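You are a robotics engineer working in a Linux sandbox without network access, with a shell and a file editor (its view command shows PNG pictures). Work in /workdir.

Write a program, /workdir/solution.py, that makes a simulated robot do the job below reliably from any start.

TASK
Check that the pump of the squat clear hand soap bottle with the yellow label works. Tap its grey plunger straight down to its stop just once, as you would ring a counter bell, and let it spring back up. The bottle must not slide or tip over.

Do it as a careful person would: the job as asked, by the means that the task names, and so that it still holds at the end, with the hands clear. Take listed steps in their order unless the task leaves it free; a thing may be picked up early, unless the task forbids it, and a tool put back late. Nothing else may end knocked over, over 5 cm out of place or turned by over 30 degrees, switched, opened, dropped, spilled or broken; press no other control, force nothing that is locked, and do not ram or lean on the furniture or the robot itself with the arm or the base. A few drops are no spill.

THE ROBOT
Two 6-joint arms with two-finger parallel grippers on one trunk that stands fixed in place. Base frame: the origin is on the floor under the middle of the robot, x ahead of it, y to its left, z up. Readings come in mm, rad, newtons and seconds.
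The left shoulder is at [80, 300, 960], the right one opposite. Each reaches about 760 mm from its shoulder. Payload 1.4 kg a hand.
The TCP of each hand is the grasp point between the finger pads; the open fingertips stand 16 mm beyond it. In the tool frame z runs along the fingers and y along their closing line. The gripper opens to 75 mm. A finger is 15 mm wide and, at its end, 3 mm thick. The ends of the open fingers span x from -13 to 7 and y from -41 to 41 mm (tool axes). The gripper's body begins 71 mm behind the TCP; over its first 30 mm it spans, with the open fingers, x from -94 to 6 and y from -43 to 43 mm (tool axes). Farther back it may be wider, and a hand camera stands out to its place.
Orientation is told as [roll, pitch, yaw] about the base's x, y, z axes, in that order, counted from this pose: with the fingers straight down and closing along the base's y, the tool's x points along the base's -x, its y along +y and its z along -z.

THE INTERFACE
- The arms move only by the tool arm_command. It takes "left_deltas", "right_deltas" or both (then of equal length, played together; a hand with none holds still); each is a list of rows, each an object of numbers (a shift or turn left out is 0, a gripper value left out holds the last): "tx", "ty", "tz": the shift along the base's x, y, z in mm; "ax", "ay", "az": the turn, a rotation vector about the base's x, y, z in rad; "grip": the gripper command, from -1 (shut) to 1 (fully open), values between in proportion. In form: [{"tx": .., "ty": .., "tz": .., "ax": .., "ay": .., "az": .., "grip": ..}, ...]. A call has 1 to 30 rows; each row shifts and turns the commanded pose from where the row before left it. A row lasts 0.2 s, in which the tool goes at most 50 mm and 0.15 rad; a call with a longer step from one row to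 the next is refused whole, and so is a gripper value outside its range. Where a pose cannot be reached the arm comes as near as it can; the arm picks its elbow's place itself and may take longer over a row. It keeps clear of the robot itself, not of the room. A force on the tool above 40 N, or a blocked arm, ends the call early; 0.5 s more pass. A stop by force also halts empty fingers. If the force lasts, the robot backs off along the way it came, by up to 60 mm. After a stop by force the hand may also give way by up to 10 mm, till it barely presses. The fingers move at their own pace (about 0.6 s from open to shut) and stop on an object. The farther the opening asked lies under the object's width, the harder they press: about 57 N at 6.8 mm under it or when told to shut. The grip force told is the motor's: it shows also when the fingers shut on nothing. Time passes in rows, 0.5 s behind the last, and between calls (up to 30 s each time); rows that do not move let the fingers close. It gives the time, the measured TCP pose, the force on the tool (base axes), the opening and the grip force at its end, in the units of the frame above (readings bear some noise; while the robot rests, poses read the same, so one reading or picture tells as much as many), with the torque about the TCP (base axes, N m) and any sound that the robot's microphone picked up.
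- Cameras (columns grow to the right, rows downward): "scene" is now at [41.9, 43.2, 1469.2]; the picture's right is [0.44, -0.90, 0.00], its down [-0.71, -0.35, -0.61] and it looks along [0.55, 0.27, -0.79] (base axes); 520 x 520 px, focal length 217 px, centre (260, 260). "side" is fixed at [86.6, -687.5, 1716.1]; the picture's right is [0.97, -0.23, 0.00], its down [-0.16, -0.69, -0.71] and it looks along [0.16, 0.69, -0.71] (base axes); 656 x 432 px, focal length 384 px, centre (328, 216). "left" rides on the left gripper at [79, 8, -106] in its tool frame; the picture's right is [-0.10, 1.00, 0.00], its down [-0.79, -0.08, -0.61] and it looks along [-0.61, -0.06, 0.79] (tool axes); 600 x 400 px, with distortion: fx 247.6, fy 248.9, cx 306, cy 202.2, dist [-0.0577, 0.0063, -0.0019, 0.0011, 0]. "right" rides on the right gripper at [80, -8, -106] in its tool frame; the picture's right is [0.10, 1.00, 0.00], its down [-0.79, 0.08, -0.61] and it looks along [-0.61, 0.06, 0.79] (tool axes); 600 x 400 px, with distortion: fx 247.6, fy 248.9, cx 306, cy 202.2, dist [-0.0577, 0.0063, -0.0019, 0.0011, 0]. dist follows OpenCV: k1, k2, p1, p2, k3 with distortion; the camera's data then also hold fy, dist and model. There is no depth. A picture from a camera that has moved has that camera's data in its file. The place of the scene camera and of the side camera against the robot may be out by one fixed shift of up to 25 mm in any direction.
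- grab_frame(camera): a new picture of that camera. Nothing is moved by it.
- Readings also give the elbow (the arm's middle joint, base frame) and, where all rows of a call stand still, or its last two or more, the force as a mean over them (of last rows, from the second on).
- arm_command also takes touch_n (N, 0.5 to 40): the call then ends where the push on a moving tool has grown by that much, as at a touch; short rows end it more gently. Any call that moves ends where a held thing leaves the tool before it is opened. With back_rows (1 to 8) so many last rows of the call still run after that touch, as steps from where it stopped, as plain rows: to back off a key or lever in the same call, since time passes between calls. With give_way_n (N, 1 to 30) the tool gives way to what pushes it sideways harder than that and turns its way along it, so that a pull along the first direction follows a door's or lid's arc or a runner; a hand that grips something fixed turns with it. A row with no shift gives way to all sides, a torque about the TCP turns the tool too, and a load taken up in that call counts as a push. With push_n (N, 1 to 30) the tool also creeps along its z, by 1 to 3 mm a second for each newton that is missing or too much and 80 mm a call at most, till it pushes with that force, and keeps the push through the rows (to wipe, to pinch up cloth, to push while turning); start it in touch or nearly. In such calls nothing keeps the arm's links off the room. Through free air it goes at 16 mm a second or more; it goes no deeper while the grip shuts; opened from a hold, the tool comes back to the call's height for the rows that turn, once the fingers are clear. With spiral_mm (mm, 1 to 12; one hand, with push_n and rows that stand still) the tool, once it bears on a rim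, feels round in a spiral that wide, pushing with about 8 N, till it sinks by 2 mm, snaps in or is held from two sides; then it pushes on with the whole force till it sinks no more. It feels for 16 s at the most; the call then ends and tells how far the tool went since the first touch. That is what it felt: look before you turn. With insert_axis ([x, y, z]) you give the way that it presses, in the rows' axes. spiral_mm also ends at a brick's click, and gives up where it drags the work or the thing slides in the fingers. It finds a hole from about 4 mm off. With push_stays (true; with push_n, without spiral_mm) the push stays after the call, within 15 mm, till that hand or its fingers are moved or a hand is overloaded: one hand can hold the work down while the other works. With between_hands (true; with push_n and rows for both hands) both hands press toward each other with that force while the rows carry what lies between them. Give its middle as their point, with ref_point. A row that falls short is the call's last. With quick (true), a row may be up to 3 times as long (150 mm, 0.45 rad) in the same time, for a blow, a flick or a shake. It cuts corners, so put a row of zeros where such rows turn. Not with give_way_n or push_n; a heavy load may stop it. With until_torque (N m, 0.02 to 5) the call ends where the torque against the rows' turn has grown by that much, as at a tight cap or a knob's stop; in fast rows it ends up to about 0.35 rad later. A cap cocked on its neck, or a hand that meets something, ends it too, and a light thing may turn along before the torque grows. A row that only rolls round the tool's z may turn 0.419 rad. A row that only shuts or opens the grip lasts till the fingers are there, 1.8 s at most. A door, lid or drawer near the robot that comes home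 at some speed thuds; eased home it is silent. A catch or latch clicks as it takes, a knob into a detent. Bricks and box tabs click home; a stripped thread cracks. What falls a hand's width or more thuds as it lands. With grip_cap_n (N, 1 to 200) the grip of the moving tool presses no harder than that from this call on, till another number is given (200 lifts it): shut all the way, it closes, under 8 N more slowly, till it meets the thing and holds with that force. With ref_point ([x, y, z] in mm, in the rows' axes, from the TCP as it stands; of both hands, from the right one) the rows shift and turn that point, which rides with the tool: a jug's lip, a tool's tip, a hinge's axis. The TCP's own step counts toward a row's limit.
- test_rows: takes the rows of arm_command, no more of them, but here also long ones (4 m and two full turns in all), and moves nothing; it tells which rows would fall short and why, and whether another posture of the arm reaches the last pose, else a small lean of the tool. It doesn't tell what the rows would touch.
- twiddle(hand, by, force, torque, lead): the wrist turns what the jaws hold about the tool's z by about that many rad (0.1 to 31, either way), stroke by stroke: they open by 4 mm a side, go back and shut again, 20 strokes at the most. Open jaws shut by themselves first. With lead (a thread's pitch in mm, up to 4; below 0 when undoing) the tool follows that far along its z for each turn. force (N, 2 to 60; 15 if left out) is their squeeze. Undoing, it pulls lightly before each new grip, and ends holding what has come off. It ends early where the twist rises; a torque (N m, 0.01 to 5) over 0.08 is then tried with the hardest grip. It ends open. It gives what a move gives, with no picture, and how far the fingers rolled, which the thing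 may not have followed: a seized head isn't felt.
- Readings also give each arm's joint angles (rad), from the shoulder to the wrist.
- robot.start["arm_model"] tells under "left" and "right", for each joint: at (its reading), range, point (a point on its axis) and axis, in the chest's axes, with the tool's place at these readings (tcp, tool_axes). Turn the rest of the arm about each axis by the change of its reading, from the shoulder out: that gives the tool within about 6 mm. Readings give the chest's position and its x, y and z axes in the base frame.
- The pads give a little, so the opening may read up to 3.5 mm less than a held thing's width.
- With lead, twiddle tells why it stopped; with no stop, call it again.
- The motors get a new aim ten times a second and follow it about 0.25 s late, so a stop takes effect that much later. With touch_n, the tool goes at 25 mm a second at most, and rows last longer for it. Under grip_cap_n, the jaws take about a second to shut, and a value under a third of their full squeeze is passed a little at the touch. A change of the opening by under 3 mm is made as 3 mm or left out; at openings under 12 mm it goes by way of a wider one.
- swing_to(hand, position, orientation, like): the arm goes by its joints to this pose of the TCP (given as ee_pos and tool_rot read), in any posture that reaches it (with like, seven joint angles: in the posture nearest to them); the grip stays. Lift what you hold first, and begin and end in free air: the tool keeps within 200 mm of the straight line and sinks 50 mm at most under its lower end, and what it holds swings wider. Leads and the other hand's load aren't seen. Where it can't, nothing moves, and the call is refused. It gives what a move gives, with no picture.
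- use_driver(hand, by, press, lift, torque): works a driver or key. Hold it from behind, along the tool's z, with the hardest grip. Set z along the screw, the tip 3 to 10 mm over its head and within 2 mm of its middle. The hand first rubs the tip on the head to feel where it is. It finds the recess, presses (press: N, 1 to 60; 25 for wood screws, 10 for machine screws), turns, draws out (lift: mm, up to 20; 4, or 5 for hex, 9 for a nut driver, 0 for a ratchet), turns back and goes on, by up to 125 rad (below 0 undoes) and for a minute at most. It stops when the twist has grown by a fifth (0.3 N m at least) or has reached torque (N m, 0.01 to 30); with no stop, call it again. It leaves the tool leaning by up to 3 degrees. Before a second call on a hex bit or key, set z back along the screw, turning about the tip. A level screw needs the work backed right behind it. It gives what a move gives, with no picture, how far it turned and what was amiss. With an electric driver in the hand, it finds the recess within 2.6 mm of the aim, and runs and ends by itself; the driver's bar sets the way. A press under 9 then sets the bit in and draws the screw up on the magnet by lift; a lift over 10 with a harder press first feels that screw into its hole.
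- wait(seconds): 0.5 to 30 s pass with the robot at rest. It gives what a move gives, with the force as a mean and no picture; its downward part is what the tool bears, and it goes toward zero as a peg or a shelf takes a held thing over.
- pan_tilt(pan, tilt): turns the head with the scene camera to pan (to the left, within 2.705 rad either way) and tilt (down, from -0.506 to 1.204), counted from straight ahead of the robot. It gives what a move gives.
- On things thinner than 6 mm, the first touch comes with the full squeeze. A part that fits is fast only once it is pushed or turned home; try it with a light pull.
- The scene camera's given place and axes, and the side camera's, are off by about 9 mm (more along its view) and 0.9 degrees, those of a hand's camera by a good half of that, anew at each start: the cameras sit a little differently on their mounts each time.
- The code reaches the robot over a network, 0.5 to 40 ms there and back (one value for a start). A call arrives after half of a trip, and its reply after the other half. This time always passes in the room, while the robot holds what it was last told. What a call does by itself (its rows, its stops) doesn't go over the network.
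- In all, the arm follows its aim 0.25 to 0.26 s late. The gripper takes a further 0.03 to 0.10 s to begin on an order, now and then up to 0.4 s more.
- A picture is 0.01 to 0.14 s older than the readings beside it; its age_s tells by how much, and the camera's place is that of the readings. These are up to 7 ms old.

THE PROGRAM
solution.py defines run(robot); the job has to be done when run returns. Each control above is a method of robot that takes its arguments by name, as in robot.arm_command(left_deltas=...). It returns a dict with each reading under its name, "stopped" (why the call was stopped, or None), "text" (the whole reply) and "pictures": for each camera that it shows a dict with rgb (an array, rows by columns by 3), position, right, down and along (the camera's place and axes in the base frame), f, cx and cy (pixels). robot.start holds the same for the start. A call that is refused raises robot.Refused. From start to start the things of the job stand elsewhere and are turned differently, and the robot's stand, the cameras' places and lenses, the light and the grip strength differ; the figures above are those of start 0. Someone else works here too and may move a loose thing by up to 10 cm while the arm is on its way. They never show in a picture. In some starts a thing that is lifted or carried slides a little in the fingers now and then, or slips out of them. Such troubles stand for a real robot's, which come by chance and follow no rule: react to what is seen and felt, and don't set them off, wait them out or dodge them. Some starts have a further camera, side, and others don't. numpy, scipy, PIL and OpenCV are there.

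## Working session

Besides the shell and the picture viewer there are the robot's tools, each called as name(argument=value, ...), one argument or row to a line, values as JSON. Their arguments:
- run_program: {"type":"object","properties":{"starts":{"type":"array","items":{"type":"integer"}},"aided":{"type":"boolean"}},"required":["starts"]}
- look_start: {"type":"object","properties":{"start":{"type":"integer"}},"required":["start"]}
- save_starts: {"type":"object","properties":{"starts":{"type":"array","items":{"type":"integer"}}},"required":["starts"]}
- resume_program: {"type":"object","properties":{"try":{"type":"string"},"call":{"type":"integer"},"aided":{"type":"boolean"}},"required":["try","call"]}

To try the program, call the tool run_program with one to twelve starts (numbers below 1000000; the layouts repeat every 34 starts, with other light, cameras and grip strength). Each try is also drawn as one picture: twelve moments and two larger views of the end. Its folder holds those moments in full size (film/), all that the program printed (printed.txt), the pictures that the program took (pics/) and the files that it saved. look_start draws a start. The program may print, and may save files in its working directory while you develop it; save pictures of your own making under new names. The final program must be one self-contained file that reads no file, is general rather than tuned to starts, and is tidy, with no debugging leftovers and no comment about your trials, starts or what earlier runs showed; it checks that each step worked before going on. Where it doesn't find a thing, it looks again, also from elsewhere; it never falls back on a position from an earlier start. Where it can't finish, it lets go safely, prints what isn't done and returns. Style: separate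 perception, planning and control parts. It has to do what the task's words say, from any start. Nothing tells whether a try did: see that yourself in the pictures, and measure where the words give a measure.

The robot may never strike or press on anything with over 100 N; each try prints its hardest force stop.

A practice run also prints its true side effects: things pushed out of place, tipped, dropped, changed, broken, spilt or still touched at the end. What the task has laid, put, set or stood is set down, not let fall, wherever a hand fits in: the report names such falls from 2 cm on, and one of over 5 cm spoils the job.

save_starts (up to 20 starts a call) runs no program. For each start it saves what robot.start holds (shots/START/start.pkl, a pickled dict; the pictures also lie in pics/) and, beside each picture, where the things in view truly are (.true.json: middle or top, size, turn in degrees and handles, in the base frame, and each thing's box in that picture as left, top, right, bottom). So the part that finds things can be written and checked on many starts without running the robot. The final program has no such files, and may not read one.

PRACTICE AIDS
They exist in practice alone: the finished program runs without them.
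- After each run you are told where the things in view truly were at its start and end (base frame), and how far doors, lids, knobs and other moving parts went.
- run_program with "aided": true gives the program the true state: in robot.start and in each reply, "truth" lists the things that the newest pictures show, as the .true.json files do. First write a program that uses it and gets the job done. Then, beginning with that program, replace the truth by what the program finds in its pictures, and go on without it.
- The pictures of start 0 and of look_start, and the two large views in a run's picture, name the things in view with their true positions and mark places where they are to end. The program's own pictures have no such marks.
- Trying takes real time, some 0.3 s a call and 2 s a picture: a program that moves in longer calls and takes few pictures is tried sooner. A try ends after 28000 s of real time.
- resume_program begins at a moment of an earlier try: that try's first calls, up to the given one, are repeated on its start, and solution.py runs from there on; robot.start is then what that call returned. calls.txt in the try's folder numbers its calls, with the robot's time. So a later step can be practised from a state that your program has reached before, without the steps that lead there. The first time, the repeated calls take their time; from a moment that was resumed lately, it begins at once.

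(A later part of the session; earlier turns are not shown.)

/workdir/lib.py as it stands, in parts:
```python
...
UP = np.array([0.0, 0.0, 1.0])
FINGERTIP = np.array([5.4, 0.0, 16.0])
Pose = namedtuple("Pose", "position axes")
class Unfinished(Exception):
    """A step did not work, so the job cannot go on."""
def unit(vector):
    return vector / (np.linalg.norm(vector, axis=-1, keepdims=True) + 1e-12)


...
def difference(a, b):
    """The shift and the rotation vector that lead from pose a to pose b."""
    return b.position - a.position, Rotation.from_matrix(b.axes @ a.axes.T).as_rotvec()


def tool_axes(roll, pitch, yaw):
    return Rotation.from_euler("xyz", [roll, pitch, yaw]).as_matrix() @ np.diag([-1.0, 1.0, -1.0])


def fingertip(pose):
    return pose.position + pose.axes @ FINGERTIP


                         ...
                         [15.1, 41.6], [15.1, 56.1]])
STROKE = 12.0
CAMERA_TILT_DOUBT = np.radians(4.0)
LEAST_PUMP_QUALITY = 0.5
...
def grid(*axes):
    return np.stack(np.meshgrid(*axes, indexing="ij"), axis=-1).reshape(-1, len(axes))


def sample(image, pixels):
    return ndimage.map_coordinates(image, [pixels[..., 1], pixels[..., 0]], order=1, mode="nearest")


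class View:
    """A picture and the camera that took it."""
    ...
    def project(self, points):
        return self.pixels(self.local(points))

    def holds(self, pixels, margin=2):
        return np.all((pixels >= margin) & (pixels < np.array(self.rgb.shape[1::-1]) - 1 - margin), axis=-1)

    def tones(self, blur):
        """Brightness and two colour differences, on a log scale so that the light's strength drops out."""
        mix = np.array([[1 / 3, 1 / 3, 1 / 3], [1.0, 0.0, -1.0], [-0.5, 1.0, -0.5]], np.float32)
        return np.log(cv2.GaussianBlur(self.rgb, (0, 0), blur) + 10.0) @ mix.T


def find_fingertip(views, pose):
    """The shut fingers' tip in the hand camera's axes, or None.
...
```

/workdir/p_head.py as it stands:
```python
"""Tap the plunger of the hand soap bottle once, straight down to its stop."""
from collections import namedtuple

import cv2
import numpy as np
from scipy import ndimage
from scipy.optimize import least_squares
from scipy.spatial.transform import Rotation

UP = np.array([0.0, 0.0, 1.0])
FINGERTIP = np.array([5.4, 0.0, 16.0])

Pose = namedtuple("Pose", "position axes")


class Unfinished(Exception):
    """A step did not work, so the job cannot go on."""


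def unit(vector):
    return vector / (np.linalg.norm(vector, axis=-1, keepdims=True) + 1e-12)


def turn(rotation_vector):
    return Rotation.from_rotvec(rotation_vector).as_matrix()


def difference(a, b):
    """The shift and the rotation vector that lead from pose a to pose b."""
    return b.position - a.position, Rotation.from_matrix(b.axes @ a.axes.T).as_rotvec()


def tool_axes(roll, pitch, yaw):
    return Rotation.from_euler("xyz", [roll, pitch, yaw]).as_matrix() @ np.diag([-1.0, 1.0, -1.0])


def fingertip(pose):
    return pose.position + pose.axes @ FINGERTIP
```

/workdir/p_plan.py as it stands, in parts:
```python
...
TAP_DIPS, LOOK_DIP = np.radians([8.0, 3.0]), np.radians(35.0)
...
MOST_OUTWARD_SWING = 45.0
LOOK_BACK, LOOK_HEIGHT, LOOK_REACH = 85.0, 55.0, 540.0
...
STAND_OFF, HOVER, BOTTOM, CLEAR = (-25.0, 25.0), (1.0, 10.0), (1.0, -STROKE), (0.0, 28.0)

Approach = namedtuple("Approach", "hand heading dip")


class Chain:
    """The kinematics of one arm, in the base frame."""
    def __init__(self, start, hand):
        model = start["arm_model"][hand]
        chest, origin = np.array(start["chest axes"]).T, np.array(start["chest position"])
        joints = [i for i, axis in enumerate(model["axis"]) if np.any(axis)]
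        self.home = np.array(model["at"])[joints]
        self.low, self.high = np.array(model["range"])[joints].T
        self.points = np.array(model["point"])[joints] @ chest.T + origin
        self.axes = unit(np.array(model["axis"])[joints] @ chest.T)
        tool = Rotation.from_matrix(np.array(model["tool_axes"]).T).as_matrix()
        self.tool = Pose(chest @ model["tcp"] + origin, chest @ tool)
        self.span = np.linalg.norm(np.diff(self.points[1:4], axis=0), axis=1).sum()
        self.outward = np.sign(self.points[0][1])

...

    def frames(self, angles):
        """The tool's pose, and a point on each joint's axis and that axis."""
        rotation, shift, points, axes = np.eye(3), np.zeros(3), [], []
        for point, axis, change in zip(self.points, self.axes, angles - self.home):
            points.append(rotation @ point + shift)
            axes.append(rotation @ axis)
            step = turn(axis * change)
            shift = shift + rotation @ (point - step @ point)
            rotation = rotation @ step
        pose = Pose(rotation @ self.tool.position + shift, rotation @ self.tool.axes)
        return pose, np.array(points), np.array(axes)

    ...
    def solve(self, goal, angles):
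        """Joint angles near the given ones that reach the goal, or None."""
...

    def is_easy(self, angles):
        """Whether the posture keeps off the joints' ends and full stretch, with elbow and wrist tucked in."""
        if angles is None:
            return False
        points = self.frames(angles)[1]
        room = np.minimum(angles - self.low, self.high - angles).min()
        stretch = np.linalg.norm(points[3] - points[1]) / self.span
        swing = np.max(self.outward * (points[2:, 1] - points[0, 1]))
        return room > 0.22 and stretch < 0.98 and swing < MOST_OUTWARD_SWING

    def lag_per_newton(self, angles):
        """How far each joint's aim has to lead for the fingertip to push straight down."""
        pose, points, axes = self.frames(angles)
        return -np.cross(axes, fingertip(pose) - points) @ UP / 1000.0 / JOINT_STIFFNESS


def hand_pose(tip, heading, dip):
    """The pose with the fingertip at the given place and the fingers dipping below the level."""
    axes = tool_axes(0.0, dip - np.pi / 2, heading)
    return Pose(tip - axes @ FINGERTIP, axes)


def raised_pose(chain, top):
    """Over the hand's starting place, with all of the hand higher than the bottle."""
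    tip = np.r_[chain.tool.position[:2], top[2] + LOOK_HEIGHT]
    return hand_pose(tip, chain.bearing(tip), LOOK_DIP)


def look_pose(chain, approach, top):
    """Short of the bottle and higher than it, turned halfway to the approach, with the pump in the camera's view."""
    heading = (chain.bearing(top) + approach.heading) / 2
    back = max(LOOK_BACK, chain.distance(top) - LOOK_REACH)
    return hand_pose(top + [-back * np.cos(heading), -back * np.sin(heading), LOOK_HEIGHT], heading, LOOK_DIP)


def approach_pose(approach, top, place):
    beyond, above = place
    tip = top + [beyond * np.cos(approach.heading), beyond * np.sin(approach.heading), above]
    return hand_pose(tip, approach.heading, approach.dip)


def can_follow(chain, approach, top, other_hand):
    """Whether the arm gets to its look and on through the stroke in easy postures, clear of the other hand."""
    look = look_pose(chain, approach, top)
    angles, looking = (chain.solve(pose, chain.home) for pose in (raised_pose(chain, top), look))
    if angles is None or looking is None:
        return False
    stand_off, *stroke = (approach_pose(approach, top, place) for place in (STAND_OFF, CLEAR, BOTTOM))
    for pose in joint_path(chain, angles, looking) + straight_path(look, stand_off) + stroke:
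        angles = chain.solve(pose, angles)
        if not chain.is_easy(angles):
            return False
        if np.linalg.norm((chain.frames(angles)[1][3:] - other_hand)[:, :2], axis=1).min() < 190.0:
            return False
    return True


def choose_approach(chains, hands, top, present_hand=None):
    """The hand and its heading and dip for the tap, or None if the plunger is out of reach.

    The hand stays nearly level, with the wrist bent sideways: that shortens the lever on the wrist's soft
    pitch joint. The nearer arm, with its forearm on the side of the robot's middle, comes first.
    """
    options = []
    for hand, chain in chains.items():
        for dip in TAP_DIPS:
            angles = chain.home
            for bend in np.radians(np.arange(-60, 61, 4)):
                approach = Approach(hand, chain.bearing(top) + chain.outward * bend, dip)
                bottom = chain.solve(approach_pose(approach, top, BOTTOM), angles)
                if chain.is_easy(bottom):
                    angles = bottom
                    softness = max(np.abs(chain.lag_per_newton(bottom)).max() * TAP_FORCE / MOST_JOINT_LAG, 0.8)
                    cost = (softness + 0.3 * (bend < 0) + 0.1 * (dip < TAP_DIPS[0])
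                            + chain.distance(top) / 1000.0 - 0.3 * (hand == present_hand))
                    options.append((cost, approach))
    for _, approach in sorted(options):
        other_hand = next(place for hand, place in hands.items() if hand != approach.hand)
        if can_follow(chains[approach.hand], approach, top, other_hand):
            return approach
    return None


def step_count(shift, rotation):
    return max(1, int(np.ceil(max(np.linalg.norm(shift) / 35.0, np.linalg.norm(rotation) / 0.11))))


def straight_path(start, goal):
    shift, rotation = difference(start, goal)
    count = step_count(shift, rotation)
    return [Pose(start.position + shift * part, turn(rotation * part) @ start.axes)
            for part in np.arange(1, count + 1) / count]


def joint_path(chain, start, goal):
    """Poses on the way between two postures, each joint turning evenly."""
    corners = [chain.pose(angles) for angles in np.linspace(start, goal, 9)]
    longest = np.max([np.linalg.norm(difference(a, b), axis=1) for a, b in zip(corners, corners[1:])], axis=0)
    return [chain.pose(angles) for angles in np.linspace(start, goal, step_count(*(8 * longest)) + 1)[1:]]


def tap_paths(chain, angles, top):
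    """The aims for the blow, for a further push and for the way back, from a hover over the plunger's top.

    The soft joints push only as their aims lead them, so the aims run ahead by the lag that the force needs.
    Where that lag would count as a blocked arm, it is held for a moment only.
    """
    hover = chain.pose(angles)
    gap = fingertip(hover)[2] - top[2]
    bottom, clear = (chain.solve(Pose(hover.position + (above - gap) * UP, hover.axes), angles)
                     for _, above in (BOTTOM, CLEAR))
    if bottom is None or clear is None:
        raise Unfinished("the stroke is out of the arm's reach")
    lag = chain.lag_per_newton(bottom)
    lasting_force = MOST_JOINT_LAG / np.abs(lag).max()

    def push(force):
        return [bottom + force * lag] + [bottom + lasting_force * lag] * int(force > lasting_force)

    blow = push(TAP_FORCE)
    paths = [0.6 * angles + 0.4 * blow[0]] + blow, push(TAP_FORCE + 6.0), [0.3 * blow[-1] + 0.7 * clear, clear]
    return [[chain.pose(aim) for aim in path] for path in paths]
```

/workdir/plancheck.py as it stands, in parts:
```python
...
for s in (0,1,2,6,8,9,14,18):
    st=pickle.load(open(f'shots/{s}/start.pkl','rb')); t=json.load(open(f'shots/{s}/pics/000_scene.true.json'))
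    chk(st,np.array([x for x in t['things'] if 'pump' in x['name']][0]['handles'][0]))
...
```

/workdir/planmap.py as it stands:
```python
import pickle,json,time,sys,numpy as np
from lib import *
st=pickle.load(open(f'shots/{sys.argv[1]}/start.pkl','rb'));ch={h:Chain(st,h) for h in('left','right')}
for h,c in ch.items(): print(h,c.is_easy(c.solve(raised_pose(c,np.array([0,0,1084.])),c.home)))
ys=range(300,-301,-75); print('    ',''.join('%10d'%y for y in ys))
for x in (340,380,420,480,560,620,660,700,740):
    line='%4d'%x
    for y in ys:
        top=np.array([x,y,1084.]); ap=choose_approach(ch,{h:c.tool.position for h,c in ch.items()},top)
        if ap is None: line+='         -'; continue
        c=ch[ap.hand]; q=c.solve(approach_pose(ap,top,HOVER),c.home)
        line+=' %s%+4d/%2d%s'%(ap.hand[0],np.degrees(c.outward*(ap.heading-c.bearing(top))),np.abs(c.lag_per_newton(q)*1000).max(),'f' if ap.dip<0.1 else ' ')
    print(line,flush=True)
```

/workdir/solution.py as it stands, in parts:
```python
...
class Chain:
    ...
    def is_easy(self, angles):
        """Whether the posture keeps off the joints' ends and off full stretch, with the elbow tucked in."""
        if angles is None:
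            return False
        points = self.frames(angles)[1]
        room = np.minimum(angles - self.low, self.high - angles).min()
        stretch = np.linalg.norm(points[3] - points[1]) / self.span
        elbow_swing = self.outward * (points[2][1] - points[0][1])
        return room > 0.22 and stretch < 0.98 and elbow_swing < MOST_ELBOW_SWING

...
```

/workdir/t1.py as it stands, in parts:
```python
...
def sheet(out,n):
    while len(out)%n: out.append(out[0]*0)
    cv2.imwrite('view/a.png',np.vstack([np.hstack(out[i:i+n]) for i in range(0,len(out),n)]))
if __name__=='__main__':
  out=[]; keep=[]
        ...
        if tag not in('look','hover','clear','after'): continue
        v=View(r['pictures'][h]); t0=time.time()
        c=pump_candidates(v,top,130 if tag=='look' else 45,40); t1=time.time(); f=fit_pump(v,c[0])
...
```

```bash
cd /workdir; python3 - <<'E'
s=open('p_plan.py').read()
s=s.replace("""        swing = np.max(self.outward * (points[2:, 1] - points[0, 1]))
        return room > 0.22 and stretch < 0.98 and swing < MOST_OUTWARD_SWING
""","""        return room > 0.22 and stretch < 0.98 and self.swing(points[2]) < MOST_OUTWARD_SWING
""").replace("with elbow and wrist tucked in","with the elbow tucked in")
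s=s.replace("""    def frames(self""","""    def swing(self, points):
        \"\"\"How far points lie outward of the shoulder, where a wall may be.\"\"\"
        return self.outward * (points[..., 1] - self.points[0][1])

    def frames(self""")
a=s.index("    stand_off, *stroke"); b=s.index('def choose_approach')
s=s[:a]+'''    transit = joint_path(chain, angles, looking)
    stand_off, *stroke = (approach_pose(approach, top, place) for place in (STAND_OFF, CLEAR, BOTTOM))
    for step, pose in enumerate(transit + straight_path(look, stand_off) + stroke, 1):
        angles = chain.solve(pose, angles)
        if not chain.is_easy(angles):
            return False
        wrist = chain.frames(angles)[1][3:]
        if np.linalg.norm((wrist - other_hand)[:, :2], axis=1).min() < 190.0:
            return False
        if step >= len(transit) and chain.swing(wrist).max() > MOST_OUTWARD_SWING:
            return False
    return True


'''+s[b:]
open('p_plan.py','w').write(s)
E
cat p_head.py p_see.py p_plan.py p_ctrl.py > lib.py;  python3 planmap.py 1 > /tmp/m1 & python3 planmap.py 2 > /tmp/m2; wait; cat /tmp/m1 /tmp/m2
```

```text
left True
right True
            300       225       150        75         0       -75      -150      -225      -300
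 340 l  +4/24  r -48/14  r +52/12  r +52/11  r +48/12  l +52/11  l +56/11  l +48/14  r  +4/24 
 380 l  +8/23  l  +0/24  l -44/12  r +52/12  r +48/12  l +52/12  l +56/11  l +36/18  r  +8/23 
 420 l +44/12  l  +3/24  l -44/13  l +48/12  r +52/11  r +48/12  r +44/13  r  +4/24  r +44/12 
 480 l +48/12  l +48/12  l +48/13  l +52/12  r +52/12  r +52/12  r +48/13  r +48/12  r +48/12 
 560 l +52/12  l +52/12  l +52/12  l +56/11  r +56/11  r +56/11  r +52/12  r +52/12  r +52/12 
 620 l +56/11  l +56/11  l +56/11  l +44/16  r +24/21  r +44/16  r +56/11  r +56/11  r +56/11 
 660 l +44/16  l +40/17  l +32/19  l +24/21  r +20/22  r +24/21  r +32/19  r +40/17  r +44/16 
 700 l +24/21  l +24/21  l +20/22  l +20/22  l +12/24  r +20/22  r +20/22  r +24/21  r +24/21 
 740 l +20/22  l +20/22  l +20/22  l +20/23f         - r +20/23f r +20/22  r +20/22  r +20/22 
left True
right True
            300       225       150        75         0       -75      -150      -225      -300
 340 l  +4/24  r +48/14  r +56/11  r +52/11  r +48/12  l +52/11  l +56/11  l +48/14  r  +4/24 
 380 l  +8/23  r +36/18  r +56/11  r +52/12  r +48/12  l +52/12  l +56/11  l +32/19  r  +8/23 
 420 l +44/12  l  +3/24  l +44/13  l +48/12  r +52/11  r +48/12  l +48/14  r  +3/24  r +44/12 
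 480 l +48/12  l +48/12  l +48/13  l +52/12  r +52/12  r +52/12  r +48/13  r +48/12  r +48/12 
 560 l +52/12  l +52/12  l +52/12  l +56/11  r +56/11  r +56/11  r +52/12  r +52/12  r +52/12 
 620 l +56/11  l +56/11  l +56/11  l +44/16  r +24/21  r +44/16  r +56/11  r +56/11  r +56/11 
 660 l +44/16  l +39/17  l +32/19  l +24/21  r +20/22  r +24/21  r +32/19  r +44/16  r +44/16 
 700 l +24/21  l +24/21  l +20/22  l +20/22  r +12/24  r +20/22  r +20/22  r +24/21  r +24/21 
 740 l +20/22  l +20/22  l +20/22  l +20/23f         - r +20/23f r +20/22  r +20/22  r +20/22 
```

```bash
cd /workdir; python3 - <<'E'
s=open('p_plan.py').read()
a=s.index('def look_pose'); b=s.index('def approach_pose')
s=s[:a]+'''def look_pose(chain, approach, top):
    """Short of the bottle and higher than it, with the pump in the hand camera's view.

    Near the shoulder, the hand is turned towards the approach, which keeps the elbow in.
    """
    bearing, distance = chain.bearing(top), chain.distance(top)
    heading = bearing + (approach.heading - bearing) * np.interp(distance, [420.0, 580.0], [0.5, 0.0])
    back = max(LOOK_BACK, distance - LOOK_REACH)
    return hand_pose(top + [-back * np.cos(heading), -back * np.sin(heading), LOOK_HEIGHT], heading, LOOK_DIP)


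'''+s[b:]
open('p_plan.py','w').write(s)
E
cat p_head.py p_see.py p_plan.py p_ctrl.py > lib.py;  python3 planmap.py 1 > /tmp/m1 & python3 planmap.py 4 > /tmp/m2; wait; cat /tmp/m1; head -8 /tmp/m2
```

```text
left True
right True
            300       225       150        75         0       -75      -150      -225      -300
 340 l  +4/24  r -56/12  r +52/12  r +52/11  r +48/12  l +52/11  l +56/11  l +56/12  l +44/17f
 380 l  +8/23  r -52/13  l -44/12  r +52/12  r +48/12  l +52/12  l +56/11  l +52/13  r  +8/23 
 420 l +44/12  r -52/14f l -44/13  l +48/12  r +52/11  r +48/12  r +44/13  l +52/14f r +44/12 
 480 l +48/12  l +48/12  l +48/13  l +52/12  r +52/12  r +52/12  r +48/13  r +48/12  r +48/12 
 560 l +52/12  l +52/12  l +52/12  l +56/11  r +56/11  r +56/11  r +52/12  r +52/12  r +52/12 
 620 l +56/11  l +56/11  l +56/11  l +52/13  r +52/14f r +52/13  r +56/11  r +56/11  r +56/11 
 660 l +56/12  l +52/13  l +56/12f l +44/16  r +40/18f r +44/16  r +56/12f r +52/13  r +56/12 
 700 l +52/14f l +44/16  l +40/17  l +36/19f l +12/24  r +36/19f r +40/17  r +44/16  r +52/14f
 740 l +36/19f l +36/19f l +20/22  l +20/23f         - r +20/23f r +20/22  r +36/19f r +36/19f
left True
right True
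            300       225       150        75         0       -75      -150      -225      -300
 340 l  +4/24  r -55/12  r +52/12  r +52/11  r -48/12  l +52/11  l +52/12  l -56/12  r  +4/24 
 380 l  +8/23  r -52/13  l -44/12  r +52/12  r +48/12  l +52/12  r -44/12  l -52/13  r  +8/23 
 420 l +44/12  r -52/14f l -44/13  l +48/12  r +52/11  r +48/12  r -44/13  l -52/14f r +44/12 
 480 l +48/12  l +48/12  l +48/13  l +52/12  r +52/12  r +52/12  r +48/13  r +48/12  r +48/12 
 560 l +52/12  l +52/12  l +52/12  l +56/11  r +56/11  r +56/11  r +52/12  r +52/12  r +52/12 
```

```bash
cd /workdir; cat > s1.py <<'E'
from t1 import *
import json
def load(s,cam='scene'):
    st=pickle.load(open(f'shots/{s}/start.pkl','rb')); th=json.load(open(f'shots/{s}/pics/000_scene.true.json'))['things']
    return View(st['pictures'][cam]),np.array([x for x in th if 'pump' in x['name']][0]['handles'][0])
if __name__=='__main__':
  a=[];b=[]
  for s in range(20):
    v,top=load(s); ray=unit(top-v.position); side=unit(np.cross(ray,UP)); up=np.cross(side,ray)
    x,y=np.meshgrid(np.arange(-70,70,.8),np.arange(50,-150,-.8)); P=top+x[...,None]*side+y[...,None]*up; uv=v.project(P).astype(np.float32)
    im=cv2.remap(v.rgb[:,:,::-1].copy(),uv,None,cv2.INTER_CUBIC); im=np.clip(im/np.median(im)*140,0,255).astype(np.uint8)
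    t=cv2.remap(v.tones(0.7),uv,None,cv2.INTER_CUBIC)[...,1]; c=cv2.cvtColor(np.clip(128-(t-np.median(t))*400,0,255).astype(np.uint8),cv2.COLOR_GRAY2BGR)
    cv2.putText(im,str(s),(3,15),0,.5,(0,255,255),1); a.append(im); b.append(c)
  sheet(a[:10]+b[:10]+a[10:]+b[10:],10)
E
python3 s1.py
```

```text
(no output)
```

View /workdir/view/a.png

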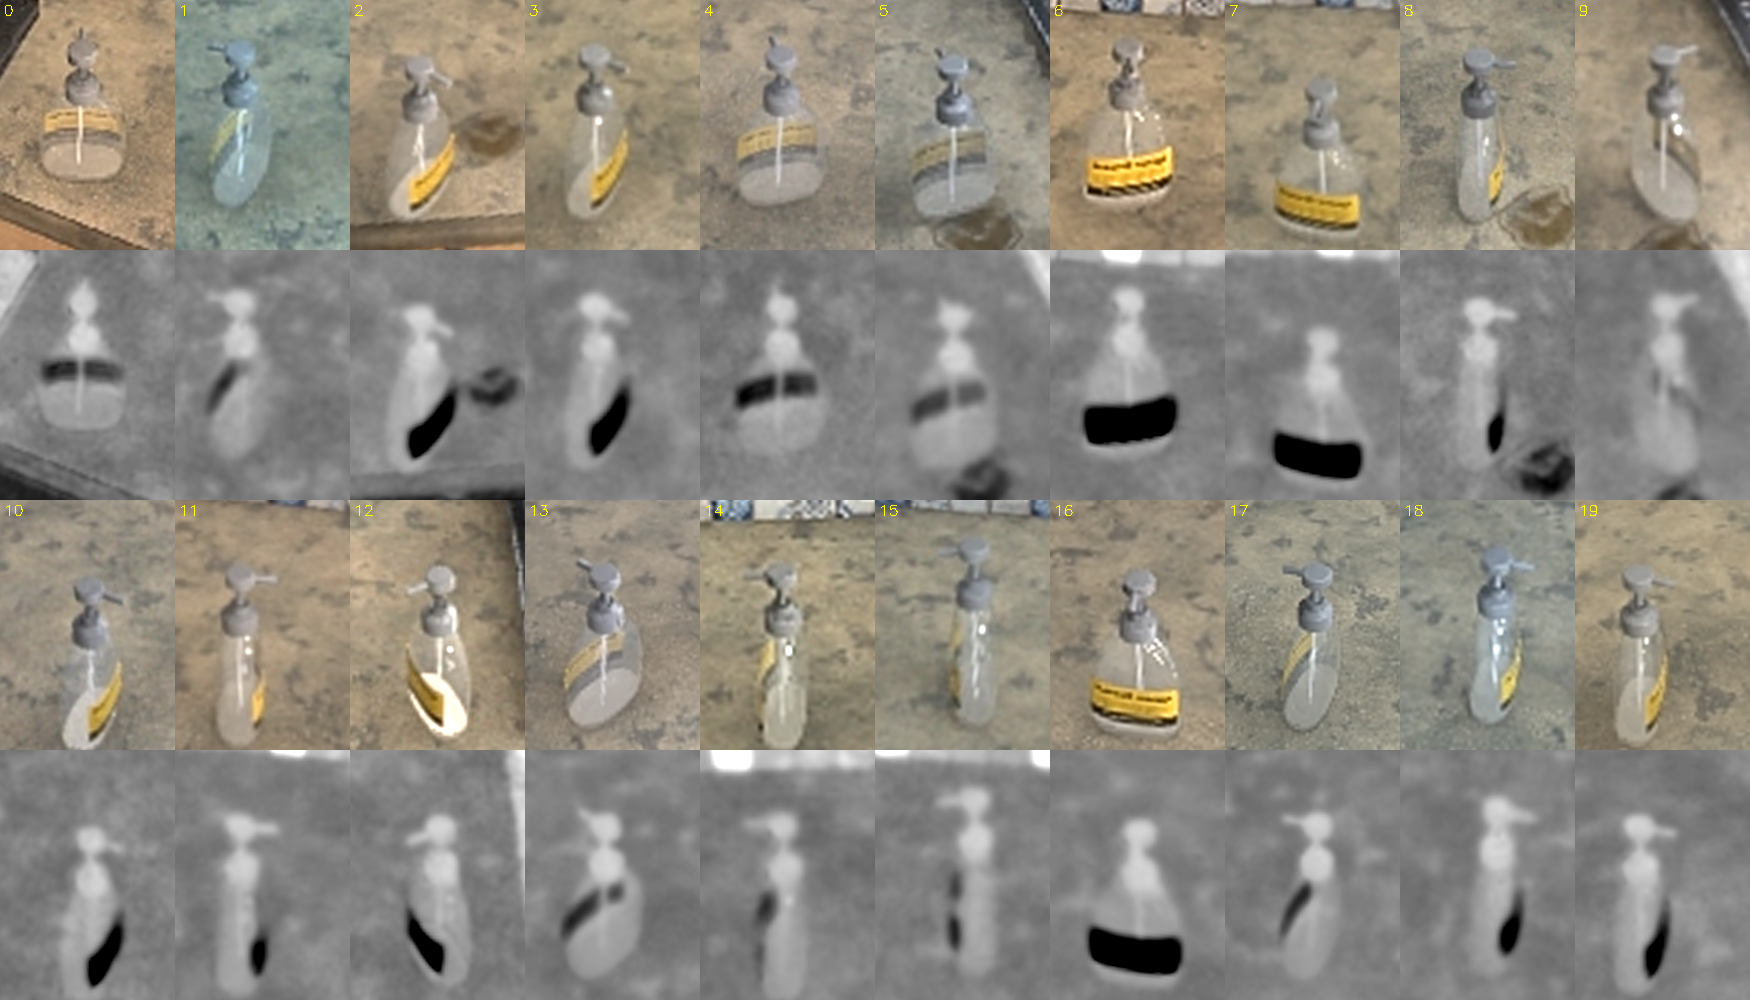

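```bash
cd /workdir; cat > p_see2.py <<'E'


def spot_bottles(view):
    """Places of the plunger's top that a far view suggests, likeliest first, each with its score.

    From afar, head and collar are two grey dots on the warmer counter, over a body with a yellow label.
    """
    tops = grid(np.arange(280.0, 800.0, 3.0), np.arange(-400.0, 420.0, 3.0), [PLUNGER_HEIGHT])
    tops = tops[view.holds(view.project(tops), 8)]
    rays = unit(tops - view.position)
    sides = unit(np.cross(rays, UP))
    ups = np.cross(sides, rays)
    tones = view.tones(0.8)

    def warmth(marks):
        """The warmth of colour at marks given as depth on the bottle's axis, then rightward and upward in the view."""
        return np.array([sample(tones[..., 1], view.project(tops - depth * UP + right * sides + up * ups))
                         for depth, right, up in marks])

    pump = warmth([(4, 0, 0), (4, -5, 0), (4, 5, 0), (48, 0, 0), (48, -7, 0), (48, 7, 0), (48, 0, -7)])
    around = warmth([(4, 21 * np.cos(angle), 21 * np.sin(angle)) for angle in np.linspace(0, np.pi, 7)]
                    + [(depth, side * right, 0) for depth, right in ((22, 18), (22, 30), (45, 25), (45, 35))
                       for side in (1, -1)])
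    body = warmth([(depth, right, 0) for depth in (90, 110, 130, 150) for right in (-20, -10, 0, 10, 20)])
    cool, plain, warm = np.percentile(around, [20, 50, 90], axis=0)
    contrast = np.minimum(cool - pump.max(axis=0), 0.2)
    label = np.clip(body.max(axis=0) - plain, 0.0, 0.2)
    scores = (contrast + 0.25 * label) / (0.06 + (warm - cool) + np.ptp(pump, axis=0))
    spots = []
    while len(spots) < 3 and len(tops):
        best = scores.argmax()
        spots.append((tops[best], scores[best]))
        elsewhere = np.linalg.norm(tops - tops[best], axis=1) > 80.0
        tops, scores = tops[elsewhere], scores[elsewhere]
    return spots
E
sed -i 's/^STROKE = 12.0$/STROKE = 12.0\nPLUNGER_HEIGHT = 910.0 + 174.0   # a kitchen counter and the bottle on it/' p_see.py
cat p_head.py p_see.py p_see2.py p_plan.py p_ctrl.py > lib.py
cat > s2.py <<'E'
from s1 import *
for s in range(20):
    line='%2d'%s
    for cam in('scene','side'):
        v,top=load(s,cam); t0=time.time(); sp=spot_bottles(v)
        line+=' | '+' '.join('%.2f(%3d)'%(q,np.linalg.norm(p-top)) for p,q in sp)
    print(line,'%.1fs'%(time.time()-t0))
E
python3 s2.py
```

```text
 0 | 1.99( 17) 1.11(416) 0.58(215) | 0.66( 19) 0.61(473) 0.58(342) 0.2s
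 1 | 1.87( 26) 0.77(375) 0.68(300) | 2.29(  3) 0.77(288) 0.52(242) 0.2s
 2 | 1.81( 14) 0.57(386) 0.50(127) | 1.69( 14) 0.59( 83) 0.55(501) 0.3s
 3 | 1.85( 17) 1.08(374) 0.61(424) | 1.70(  8) 0.61(333) 0.54(343) 0.2s
 4 | 1.85( 19) 0.61(188) 0.60(382) | 2.02( 10) 0.58(430) 0.52(381) 0.3s
 5 | 2.38(  6) 0.67(542) 0.63(502) | 1.85( 21) 0.63(543) 0.62(254) 0.2s
 6 | 1.98( 26) 0.62(346) 0.51(378) | 1.95( 33) 0.60(512) 0.58(360) 0.2s
 7 | 1.78( 29) 1.08(286) 0.55(368) | 2.06( 29) 0.57(359) 0.56(335) 0.3s
 8 | 1.68(  7) 0.72(336) 0.72(486) | 1.93(  4) 0.53(454) 0.52(480) 0.2s
 9 | 1.28( 17) 0.55(106) 0.54(272) | 2.08( 15) 0.63(591) 0.56(561) 0.2s
10 | 1.32( 29) 0.63(289) 0.62(377) | 2.60( 14) 0.75(303) 0.61(391) 0.3s
11 | 1.91( 19) 1.11(312) 0.63(299) | 1.50( 21) 0.54(267) 0.49(435) 0.2s
12 | 1.75( 14) 0.53(287) 0.50(302) | 1.60( 28) 0.64(327) 0.48(186) 0.3s
13 | 1.97( 10) 0.93(353) 0.59(289) | 2.22( 10) 0.63(357) 0.60(325) 0.3s
14 | 1.44( 12) 0.99(336) 0.49(262) | 2.12( 19) 0.81(462) 0.62(400) 0.2s
15 | 2.11( 28) 0.85(258) 0.60(428) | 2.20( 30) 0.80(417) 0.55(245) 0.2s
16 | 2.43( 21) 0.72(449) 0.60(353) | 2.14(  9) 0.57(310) 0.56(297) 0.2s
17 | 1.57(  7) 0.68(416) 0.58(171) | 2.25( 20) 0.54(243) 0.54(399) 0.3s
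18 | 1.63(  8) 0.73(301) 0.53(280) | 2.21( 22) 0.57(291) 0.53(378) 0.2s
19 | 1.77( 20) 1.00(373) 0.60(408) | 1.91( 11) 0.77(394) 0.62(383) 0.3s
```

```bash
cd /workdir; sed -i 's/np.arange(280.0, 800.0, 3.0)/np.arange(300.0, 760.0, 3.0)/' p_see2.py
python3 - <<'E'
s=open('p_plan.py').read()
a=s.index('    def is_easy'); b=s.index('    def lag_per_newton')
s=s[:a]+'''    def stretch(self, angles):
        points = self.frames(angles)[1]
        return np.linalg.norm(points[3] - points[1]) / self.span

    def is_easy(self, angles):
        """Whether the posture keeps off the joints' ends and full stretch, with the elbow tucked in."""
        return (angles is not None and np.minimum(angles - self.low, self.high - angles).min() > 0.22
                and self.stretch(angles) < 0.98 and self.swing(self.frames(angles)[1][2]) < MOST_OUTWARD_SWING)

'''+s[b:]
s=s.replace('''def step_count''','''def fit_to_reach(chain, approach, top, angles):
    """The approach with the wrist unbent as far as it takes to reach the plunger."""
    for heading in np.linspace(approach.heading, chain.bearing(top), 16):
        eased = approach._replace(heading=heading)
        highest = chain.solve(approach_pose(eased, top, CLEAR), angles)
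        if highest is not None and chain.stretch(highest) < 0.988:
            return eased
    raise Unfinished("the plunger is out of the arm's reach")


def step_count''')
open('p_plan.py','w').write(s)
E
cat > p_ctrl.py <<'E'


# ----------------------------------------------------------------- control

SURE_SPOT, LEAST_SPOT = 1.2, 0.6
HEAD_TURNS = ((0.0, 0.8), (0.45, 0.9), (-0.45, 0.9))


class Arm:
    """Moves one arm and keeps track of its commanded pose, which the rows count from."""

    def __init__(self, robot, hand):
        self.robot, self.hand = robot, hand
        self.chain = Chain(robot.start, hand)
        self.reading = robot.start
        self.aim = self.pose
        self.open_views = [View(robot.start["pictures"][hand])] if hand in robot.start["pictures"] else []
        self.tip_in_camera = None

    @property
    def pose(self):
        return Pose(np.array(self.reading[self.hand + "_ee_pos"], float),
                    tool_axes(*self.reading[self.hand + "_tool_rot"]))

    @property
    def angles(self):
        return np.array(self.reading[self.hand + "_joint angles"])[self.chain.joints]

    def rows(self, path):
        return [dict(zip(("tx", "ty", "tz", "ax", "ay", "az"), np.r_[difference(a, b)].tolist()))
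                for a, b in zip([self.aim] + path, path)]

    def check_reach(self, path):
        if "every row is in reach" not in self.robot.test_rows(**{self.hand + "_deltas": self.rows(path)})["text"]:
            raise Unfinished(f"the {self.hand} arm cannot reach its way")

    def send(self, rows, end, **options):
        """Runs the rows and tells whether they all ran as given."""
        self.reading = self.robot.arm_command(**{self.hand + "_deltas": rows}, **options)
        worked = not self.reading["stopped"] and "out of reach" not in self.reading["text"]
        self.aim = end if worked else self.pose
        return worked

    def strike(self, path):
        return self.send(self.rows(path), path[-1], quick=True)

    def follow(self, path):
        for first in range(0, len(path), 30):
            part = path[first:first + 30]
            self.check_reach(part)
            if not self.send(self.rows(part), part[-1]):
                raise Unfinished(f"the {self.hand} arm was stopped on its way")

    def move_straight(self, goal):
        self.follow(straight_path(self.aim, goal))

    def move_by_joints(self, goal):
        start = self.chain.solve(self.aim, self.angles)
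        end = None if start is None else self.chain.solve(goal, start)
        if end is None:
            raise Unfinished(f"the {self.hand} arm has no posture for its goal")
        self.follow(joint_path(self.chain, start, end))

    def place_tip(self, goal):
        """Nudges the aim until the fingertip, held back by the joints' friction, reads as at the goal."""
        for _ in range(6):
            miss = fingertip(goal) - fingertip(self.pose)
            if np.all(np.abs(miss) < HOVER_TOLERANCE / 2):
                return
            self.move_straight(hand_pose_like(goal, fingertip(self.aim) + miss))

    def view(self):
        """A new picture of the hand camera, placed so that it agrees with the fingertip's reading."""
        view = View(self.robot.grab_frame(camera=self.hand)["pictures"][self.hand])
        if self.tip_in_camera is not None:
            view.position = fingertip(self.pose) - view.axes @ self.tip_in_camera
        return view

    def ready_fingers(self):
        """Finds the open fingers in the hand camera and then shuts them. Tells whether they are ready."""
        if self.tip_in_camera is None:
            self.open_views.append(self.view())
            self.tip_in_camera = find_fingertip(self.open_views, self.pose)
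            if self.tip_in_camera is not None:
                self.send([{"grip": -1.0}], self.aim)
                if self.reading[self.hand + "_opening"] > 3.0:
                    raise Unfinished("the fingers did not shut")
        return self.tip_in_camera is not None


class PumpCheck:
    """Finds the pump, lines a fingertip up over its plunger and taps it."""

    def __init__(self, robot):
        self.robot = robot
        self.arms = {hand: Arm(robot, hand) for hand in ("left", "right")}
        self.arm = None
        self.approach = None
        self.top = None
        self.is_near = False

    def perform(self):
        for guess in self.guesses():
            self.top = guess
            for _ in range(4):
                if not self.look():
                    break
                seen_at = self.top
                if self.line_up() and self.tap():
                    return self.check_bottle(seen_at)
                self.back_off()
        raise Unfinished("the pump was not found within reach, so it was not tapped")

    def guesses(self):
        """Places where the plunger may be. When they run out, the head looks again and then the hands search."""
        far_cameras = [name for name in ("scene", "side") if name in self.robot.start["pictures"]]
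        yield from best_spots([View(self.robot.start["pictures"][name]) for name in far_cameras], SURE_SPOT)[:1]
        for least_score in (SURE_SPOT, LEAST_SPOT):
            self.withdraw()
            views = []
            for pan, tilt in HEAD_TURNS:
                self.robot.pan_tilt(pan=pan, tilt=tilt)
                views.append(View(self.robot.grab_frame(camera="scene")["pictures"]["scene"]))
            views += [View(self.robot.grab_frame(camera=name)["pictures"][name]) for name in far_cameras[1:]]
            yield from best_spots(views, least_score)[:2]
        yield from search_places()

    def plan(self):
        """Chooses the approach to the plunger's present place, and brings out the hand for it."""
        self.approach = choose_approach({hand: arm.chain for hand, arm in self.arms.items()},
                                        {hand: arm.chain.tool.position for hand, arm in self.arms.items()},
                                        self.top, self.arm and self.arm.hand)
        if self.approach is not None and self.arms[self.approach.hand] is not self.arm:
            self.withdraw()
            self.arm = self.arms[self.approach.hand]
            self.arm.move_straight(raised_pose(self.arm.chain))
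        return self.approach is not None

    def look(self):
        """Finds the pump with a hand camera, and follows it until it is seen from the start of its approach."""
        is_seen = False
        for _ in range(5):
            if not self.plan():
                return False
            goal = look_pose(self.arm.chain, self.approach, self.top)
            shift, rotation = difference(self.arm.aim, goal)
            if is_seen and np.linalg.norm(shift) < 45.0 and np.linalg.norm(rotation) < 0.2:
                return True
            self.arm.move_by_joints(goal)
            pump = self.arm.ready_fingers() and find_pump(self.arm.view(), self.top, 160.0, 45.0)
            if not pump:
                return False
            self.top, is_seen = pump.top, True
        return False

    def line_up(self):
        """Brings the fingertip over the plunger by what the hand camera shows. False if the pump is lost."""
        arm, self.is_near = self.arm, True
        arm.move_straight(approach_pose(self.approach, self.top, STAND_OFF))
        for _ in range(8):
            pump = find_pump(arm.view(), self.top, 30.0, 25.0)
            if pump is None:
                return False
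            self.top = pump.top
            self.approach = fit_to_reach(arm.chain, self.approach, self.top, arm.angles)
            goal = approach_pose(self.approach, self.top, HOVER)
            if np.all(np.abs(fingertip(goal) - fingertip(arm.pose)) < HOVER_TOLERANCE):
                return True
            arm.place_tip(goal)
        return False

    def tap(self):
        """One stroke down and straight up again. False if the finger went past the plunger."""
        arm = self.arm
        blow, further, back = tap_paths(arm.chain, arm.pose, arm.angles, self.top)
        arm.check_reach(blow + back)
        if arm.strike(blow) and self.top[2] - fingertip(arm.pose)[2] < STROKE - 2.0:
            arm.strike(further)
        depth, view = self.top[2] - fingertip(arm.pose)[2], arm.view()
        if not arm.strike(back):
            raise Unfinished("the hand was stopped on its way up from the plunger")
        if depth > STROKE + 25.0:
            return False
        pump = find_pump(view, self.top, 20.0, 15.0, ANY_STROKE)
        stroke = depth if pump is None else pump.sunk
        if stroke < STROKE - 2.0:
            raise Unfinished(f"the plunger went down only {stroke:.0f} mm, and it may be tapped just once")
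        print("The plunger went down to its stop.")
        return True

    def check_bottle(self, seen_at):
        self.back_off()
        pump = find_pump(self.arm.view(), seen_at, 60.0, 30.0, ANY_STROKE)
        if pump is None:
            raise Unfinished("after the tap, the bottle is not seen standing in its place")
        if pump.sunk > 3.0:
            raise Unfinished("the plunger did not spring back up")
        if np.linalg.norm((pump.top - seen_at)[:2]) > 15.0:
            raise Unfinished("the bottle seems to have slid")
        print("It sprang back up, and the bottle stands where it stood.")

    def back_off(self):
        """Lifts the fingertip off the pump and goes back to where the hand looked from."""
        if self.is_near:
            arm = self.arm
            lift = self.top[2] + CLEAR[1] - fingertip(arm.aim)[2]
            if lift > 3.0:
                arm.move_straight(Pose(arm.aim.position + lift * UP, arm.aim.axes))
            arm.move_straight(look_pose(arm.chain, self.approach, self.top))
            self.is_near = False

    def withdraw(self):
        if self.arm is not None:
            self.back_off()
            self.arm.move_by_joints(raised_pose(self.arm.chain))
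            self.arm = None


def run(robot):
    check = PumpCheck(robot)
    for step in (check.perform, check.withdraw):
        try:
            step()
        except (Unfinished, robot.Refused) as problem:
            print("Not done:", problem)
E
cat >> p_see2.py <<'E'


def best_spots(views, least_score):
    """The places that the far views suggest well enough, likeliest first and none twice."""
    places = []
    for top, score in sorted((spot for view in views for spot in spot_bottles(view)), key=lambda spot: -spot[1]):
        if score >= least_score and all(np.linalg.norm(top - place) > 80.0 for place in places):
            places.append(top)
    return places
E
python3 - <<'E'
s=open('p_plan.py').read()
s=s.replace('''        joints = [i for''','''        self.joints = joints = [i for''')
a=s.index('def raised_pose'); b=s.index('def look_pose')
s=s[:a]+'''def hand_pose_like(pose, tip):
    return Pose(tip - pose.axes @ FINGERTIP, pose.axes)


def raised_pose(chain):
    """Over the hand's starting place, with all of the hand higher than the bottle."""
    tip = np.r_[chain.tool.position[:2], PLUNGER_HEIGHT + LOOK_HEIGHT]
    return hand_pose(tip, chain.bearing(tip), LOOK_DIP)


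def search_places():
    """Places on the counter in front of the robot whose surroundings together cover the arms' reach."""
    return grid([470.0, 630.0], [130.0, -130.0], [PLUNGER_HEIGHT])


'''+s[b:]
s=s.replace("raised_pose(chain, top)","raised_pose(chain)")
s=s.replace('''
Approach = namedtuple''','''HOVER_TOLERANCE = np.array([2.2, 2.2, 4.0])

Approach = namedtuple''')
s=s.replace("def tap_paths(chain, angles, top):","def tap_paths(chain, hover, angles, top):")
s=s.replace('''    hover = chain.pose(angles)
    gap = fingertip(hover)[2] - top[2]
    bottom, clear = (chain.solve(Pose(hover.position + (above - gap) * UP, hover.axes), angles)
                     for _, above in (BOTTOM, CLEAR))
    if bottom is None or clear is None:
''','''    gap = fingertip(hover)[2] - top[2]
    start, bottom, clear = (chain.solve(Pose(hover.position + (above - gap) * UP, hover.axes), angles)
                            for above in (gap, BOTTOM[1], CLEAR[1]))
    if start is None or bottom is None or clear is None:
''').replace("0.6 * angles + 0.4","0.6 * start + 0.4")
open('p_plan.py','w').write(s)
s=open('p_see.py').read()
s=s.replace("CAMERA_TILT_DOUBT = ","ANY_STROKE = (0.0, STROKE / 2, STROKE)\nCAMERA_TILT_DOUBT = ",1)
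open('p_see.py','w').write(s)
E
cat > hook.py <<'E'


import pickle
np.set_printoptions(suppress=True,precision=1,linewidth=200)
_run,_find,_strike,_init,_send=run,find_pump,Arm.strike,PumpCheck.__init__,Arm.send
LOG=[];JOB=[];OUT=[]
def init(self,robot): _init(self,robot); JOB.append(self)
PumpCheck.__init__=init
def find_pump(view,expected,radius,hd,strokes=(0.0,)):
    global LEAST_PUMP_QUALITY
    q=LEAST_PUMP_QUALITY; LEAST_PUMP_QUALITY=-9; f=_find(view,expected,radius,hd,strokes); LEAST_PUMP_QUALITY=q
    a=JOB[0].arm; t=view.position+view.axes@a.tip_in_camera; z=a.pose.axes[:,2]; fw=unit(z*[1,1,0]); B=np.array([fw,np.cross(UP,fw),UP])
    d=dict(vars(view)); d['rgb']=view.rgb.astype(np.uint8)
    LOG.append(dict(view=d,expected=expected,radius=radius,hd=hd,strokes=strokes,fit=tuple(f),tip=t,B=B,hand=a.hand))
    OUT.append('r%d q%.2f%s%s'%(radius,f.quality,' s%.1f'%f.sunk if len(strokes)>1 else '',np.round(B@(t-f.top)).astype(int) if radius<50 else np.round(f.top).astype(int)))
    return f if f.quality>=q else None
def strike(self,path):
    p=fingertip(self.pose); t=self.reading['clock']; ok=_strike(self,path); r=self.reading
    if fingertip(self.pose)[2]<JOB[0].top[2]: OUT.append('HIT %s hd%.0f n%d d%.1f xy%s Fz%.0f'%(self.hand[0],np.degrees(JOB[0].approach.heading),len(path),JOB[0].top[2]-fingertip(self.pose)[2],(fingertip(self.pose)-p)[:2],r[self.hand+'_ft_force'][2]))
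    else: OUT.append('up %.2fs'%(r['clock']-t))
    return ok
Arm.strike=strike
def send(self,rows,end,**o):
    ok=_send(self,rows,end,**o); x=[l for l in self.reading['text'].split('\n') if 'leant' in l or 'stopped' in l or 'reach' in l or 'sound' in l or 'heard' in l]
    if x: OUT.append(str(x))
    return ok
Arm.send=send
def run(robot):
    try: _run(robot)
    finally: print(' | '.join(OUT)); pickle.dump(LOG,open('log.pkl','wb'))
E
cat > build.sh <<'E'
cat p_head.py p_see.py p_see2.py p_plan.py p_ctrl.py > lib.py; cat lib.py "$@" > solution.py; python3 -m py_compile solution.py
E
sh build.sh hook.py; python3 -m pyflakes lib.py 2>&1 | head
```

```text
python3.13: No module named pyflakes
```

run_program(
  starts=[0,6,8],
)

```text
start 0: the program ran to its end; ended at 39 s after 35 calls; force stops 0; side effects: none; picture: runs/009_start0/film.png
truly, at the start (base frame, mm): grey hand soap pump middle [380.0, 193.0, 1074.0], slid to -0.0 (shut 0.0, open 12.0); hand soap bottle middle [378.0, 192.0, 980.0], turned 113.0 degrees; odds drawer middle [507.0, 174.0, 748.0], slid to 0.0 (shut 0.0, open 400.0); utensil drawer middle [507.0, -373.0, 748.0], slid to 0.0 (shut 0.0, open 400.0)
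truly, at the end (base frame, mm): grey hand soap pump middle [380.0, 193.0, 1074.0], slid to -0.0 (shut 0.0, open 12.0); hand soap bottle middle [378.0, 192.0, 980.0], turned 113.0 degrees; odds drawer middle [507.0, 174.0, 748.0], slid to 0.0 (shut 0.0, open 400.0)
truly, parts that move: grey hand soap pump slides from 0 (shut) to 12 (open) mm: -0 at the start, -0 to 12 on the way, -0 at the end; odds drawer slides from 0 (shut) to 400 (open) mm: 0 at the start, 0 to 0 on the way, 0 at the end; utensil drawer slides from 0 (shut) to 400 (open) mm: 0 at the start, 0 to 0 on the way, 0 at the end
The plunger went down to its stop.
It sprang back up, and the bottle stands where it stood.
r160 q0.78[ 383  182 1072] | r30 q0.58[-25   6  19] | r30 q0.60[-4  0 12] | r30 q0.67[1 0 9] | HIT r hd112 n2 d16.5 xy[ 2.7 -0.8] Fz15 | up 1.10s | r20 q0.68 s13.8[  5   1 -10] | r60 q0.80 s0.3[ 382  182 1071]

start 6: the program ran to its end; ended at 37 s after 31 calls; force stops 0; side effects: none; picture: runs/009_start6/film.png
truly, at the start (base frame, mm): grey hand soap pump middle [643.0, 19.0, 1074.0], slid to -0.0 (shut 0.0, open 12.0); hand soap bottle middle [645.0, 20.0, 980.0], turned -76.0 degrees; odds drawer middle [507.0, 174.0, 748.0], slid to 0.0 (shut 0.0, open 400.0); utensil drawer middle [507.0, -373.0, 748.0], slid to 0.0 (shut 0.0, open 400.0)
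truly, at the end (base frame, mm): grey hand soap pump middle [642.0, 19.0, 1074.0], slid to -0.0 (shut 0.0, open 12.0); hand soap bottle middle [645.0, 20.0, 980.0], turned -76.0 degrees; utensil drawer middle [507.0, -373.0, 748.0], slid to 0.0 (shut 0.0, open 400.0)
truly, parts that move: grey hand soap pump slides from 0 (shut) to 12 (open) mm: -0 at the start, -0 to 1.2 on the way, -0 at the end; odds drawer slides from 0 (shut) to 400 (open) mm: 0 at the start, 0 to 0 on the way, 0 at the end; utensil drawer slides from 0 (shut) to 400 (open) mm: 0 at the start, 0 to 0 on the way, 0 at the end
Not done: the plunger went down only 1 mm, and it may be tapped just once
r160 q0.69[ 647   20 1082] | r30 q0.47[-27   3  29] | r160 q0.65[ 647   24 1081] | r30 q0.62[-25   6  25] | r30 q0.70[-1 -1 12] | ['stopped in row 3 (left hand): the arm was blocked (hand on something outside); the commanded pose is now the measured one'] | up 2.50s | up 0.90s | r20 q0.65 s0.9[-1 -3  1]

start 8: the program ran to its end; ended at 30 s after 27 calls; force stops 0; side effects: none; picture: runs/009_start8/film.png
truly, at the start (base frame, mm): grey hand soap pump middle [464.0, -98.0, 1074.0], slid to -0.0 (shut 0.0, open 12.0); hand soap bottle middle [465.0, -96.0, 980.0], turned -16.0 degrees; odds drawer middle [507.0, 174.0, 748.0], slid to 0.0 (shut 0.0, open 400.0); utensil drawer middle [507.0, -373.0, 748.0], slid to 0.0 (shut 0.0, open 400.0)
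truly, at the end (base frame, mm): grey hand soap pump middle [464.0, -98.0, 1074.0], slid to -0.0 (shut 0.0, open 12.0); hand soap bottle middle [465.0, -96.0, 980.0], turned -16.0 degrees; odds drawer middle [507.0, 174.0, 748.0], slid to 0.0 (shut 0.0, open 400.0)
truly, parts that move: grey hand soap pump slides from 0 (shut) to 12 (open) mm: -0 at the start, -0 to 12 on the way, -0 at the end; odds drawer slides from 0 (shut) to 400 (open) mm: 0 at the start, 0 to 0 on the way, 0 at the end; utensil drawer slides from 0 (shut) to 400 (open) mm: 0 at the start, 0 to 0 on the way, 0 at the end
The plunger went down to its stop.
It sprang back up, and the bottle stands where it stood.
r160 q0.80[ 468 -101 1068] | r30 q0.65[-33  -7  23] | r30 q0.72[-4  0 10] | r30 q0.72[ 2  0 10] | HIT r hd-26 n2 d12.7 xy[-0.1  1.4] Fz17 | up 0.90s | r20 q0.75 s11.0[ -3   1 -11] | r60 q0.72 s0.0[ 468 -103 1069]
```

```bash
cd /workdir; tail -14 runs/009_start6/calls.txt; cat > e8.py <<'E'

def thing(r,n): return [t for t in r['truth'] if n in t['name']][0]
def tap(self):
    np.set_printoptions(suppress=True,precision=3,linewidth=200)
    a=self.arm; c=a.chain; goal=approach_pose(self.approach,self.top,HOVER); a.view()
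    for fr in ([.4,1],):
      for L,tail in ((.19,[]),(.205,[]),(.22,[]),(.235,[]),(.25,[]),(.235,[.19]),(.27,[.19]),(.27,[.21]),(.31,[.19])):
        hover=a.pose; gap=fingertip(hover)[2]-self.top[2]
        start,bottom,clear=(c.solve(Pose(hover.position+(ab-gap)*UP,hover.axes),a.angles) for ab in(gap,-12,28))
        lag=c.lag_per_newton(bottom); m=np.abs(lag).max(); pk=bottom+lag*L/m
        qs=[start+f*(pk-start) for f in fr]+[bottom+lag*t/m for t in tail]; t0=a.reading['clock']
        ok=a.strike([c.pose(q) for q in qs]); r=a.reading
        print(L,tail,'F%.1f'%(L/m),ok,'dt%.2f'%(r['clock']-t0),'err',qs[-1]-a.angles,'d%.1f'%(self.top[2]-fingertip(a.pose)[2]),thing(r,'pump')['now'],'Fz',r[a.hand+'_ft_force'][2],'cart',np.linalg.norm(difference(a.pose,c.pose(qs[-1])),axis=1))
        a.strike([c.pose(.3*qs[-1]+.7*clear),c.pose(clear)]); a.place_tip(goal)
    print(lag*1000); raise Unfinished('end')
PumpCheck.tap=tap
E
sh build.sh e8.py
```

```text
18 23.4 s grab_frame
19 24.2 s test_rows
20 24.9 s arm_command
21 25.0 s test_rows
22 25.7 s arm_command
23 25.7 s grab_frame
24 26.5 s test_rows
25 28.2 s arm_command
26 28.2 s grab_frame
27 29.1 s arm_command
28 31.1 s test_rows
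29 33.6 s arm_command
30 33.6 s test_rows
31 36.6 s arm_command
```

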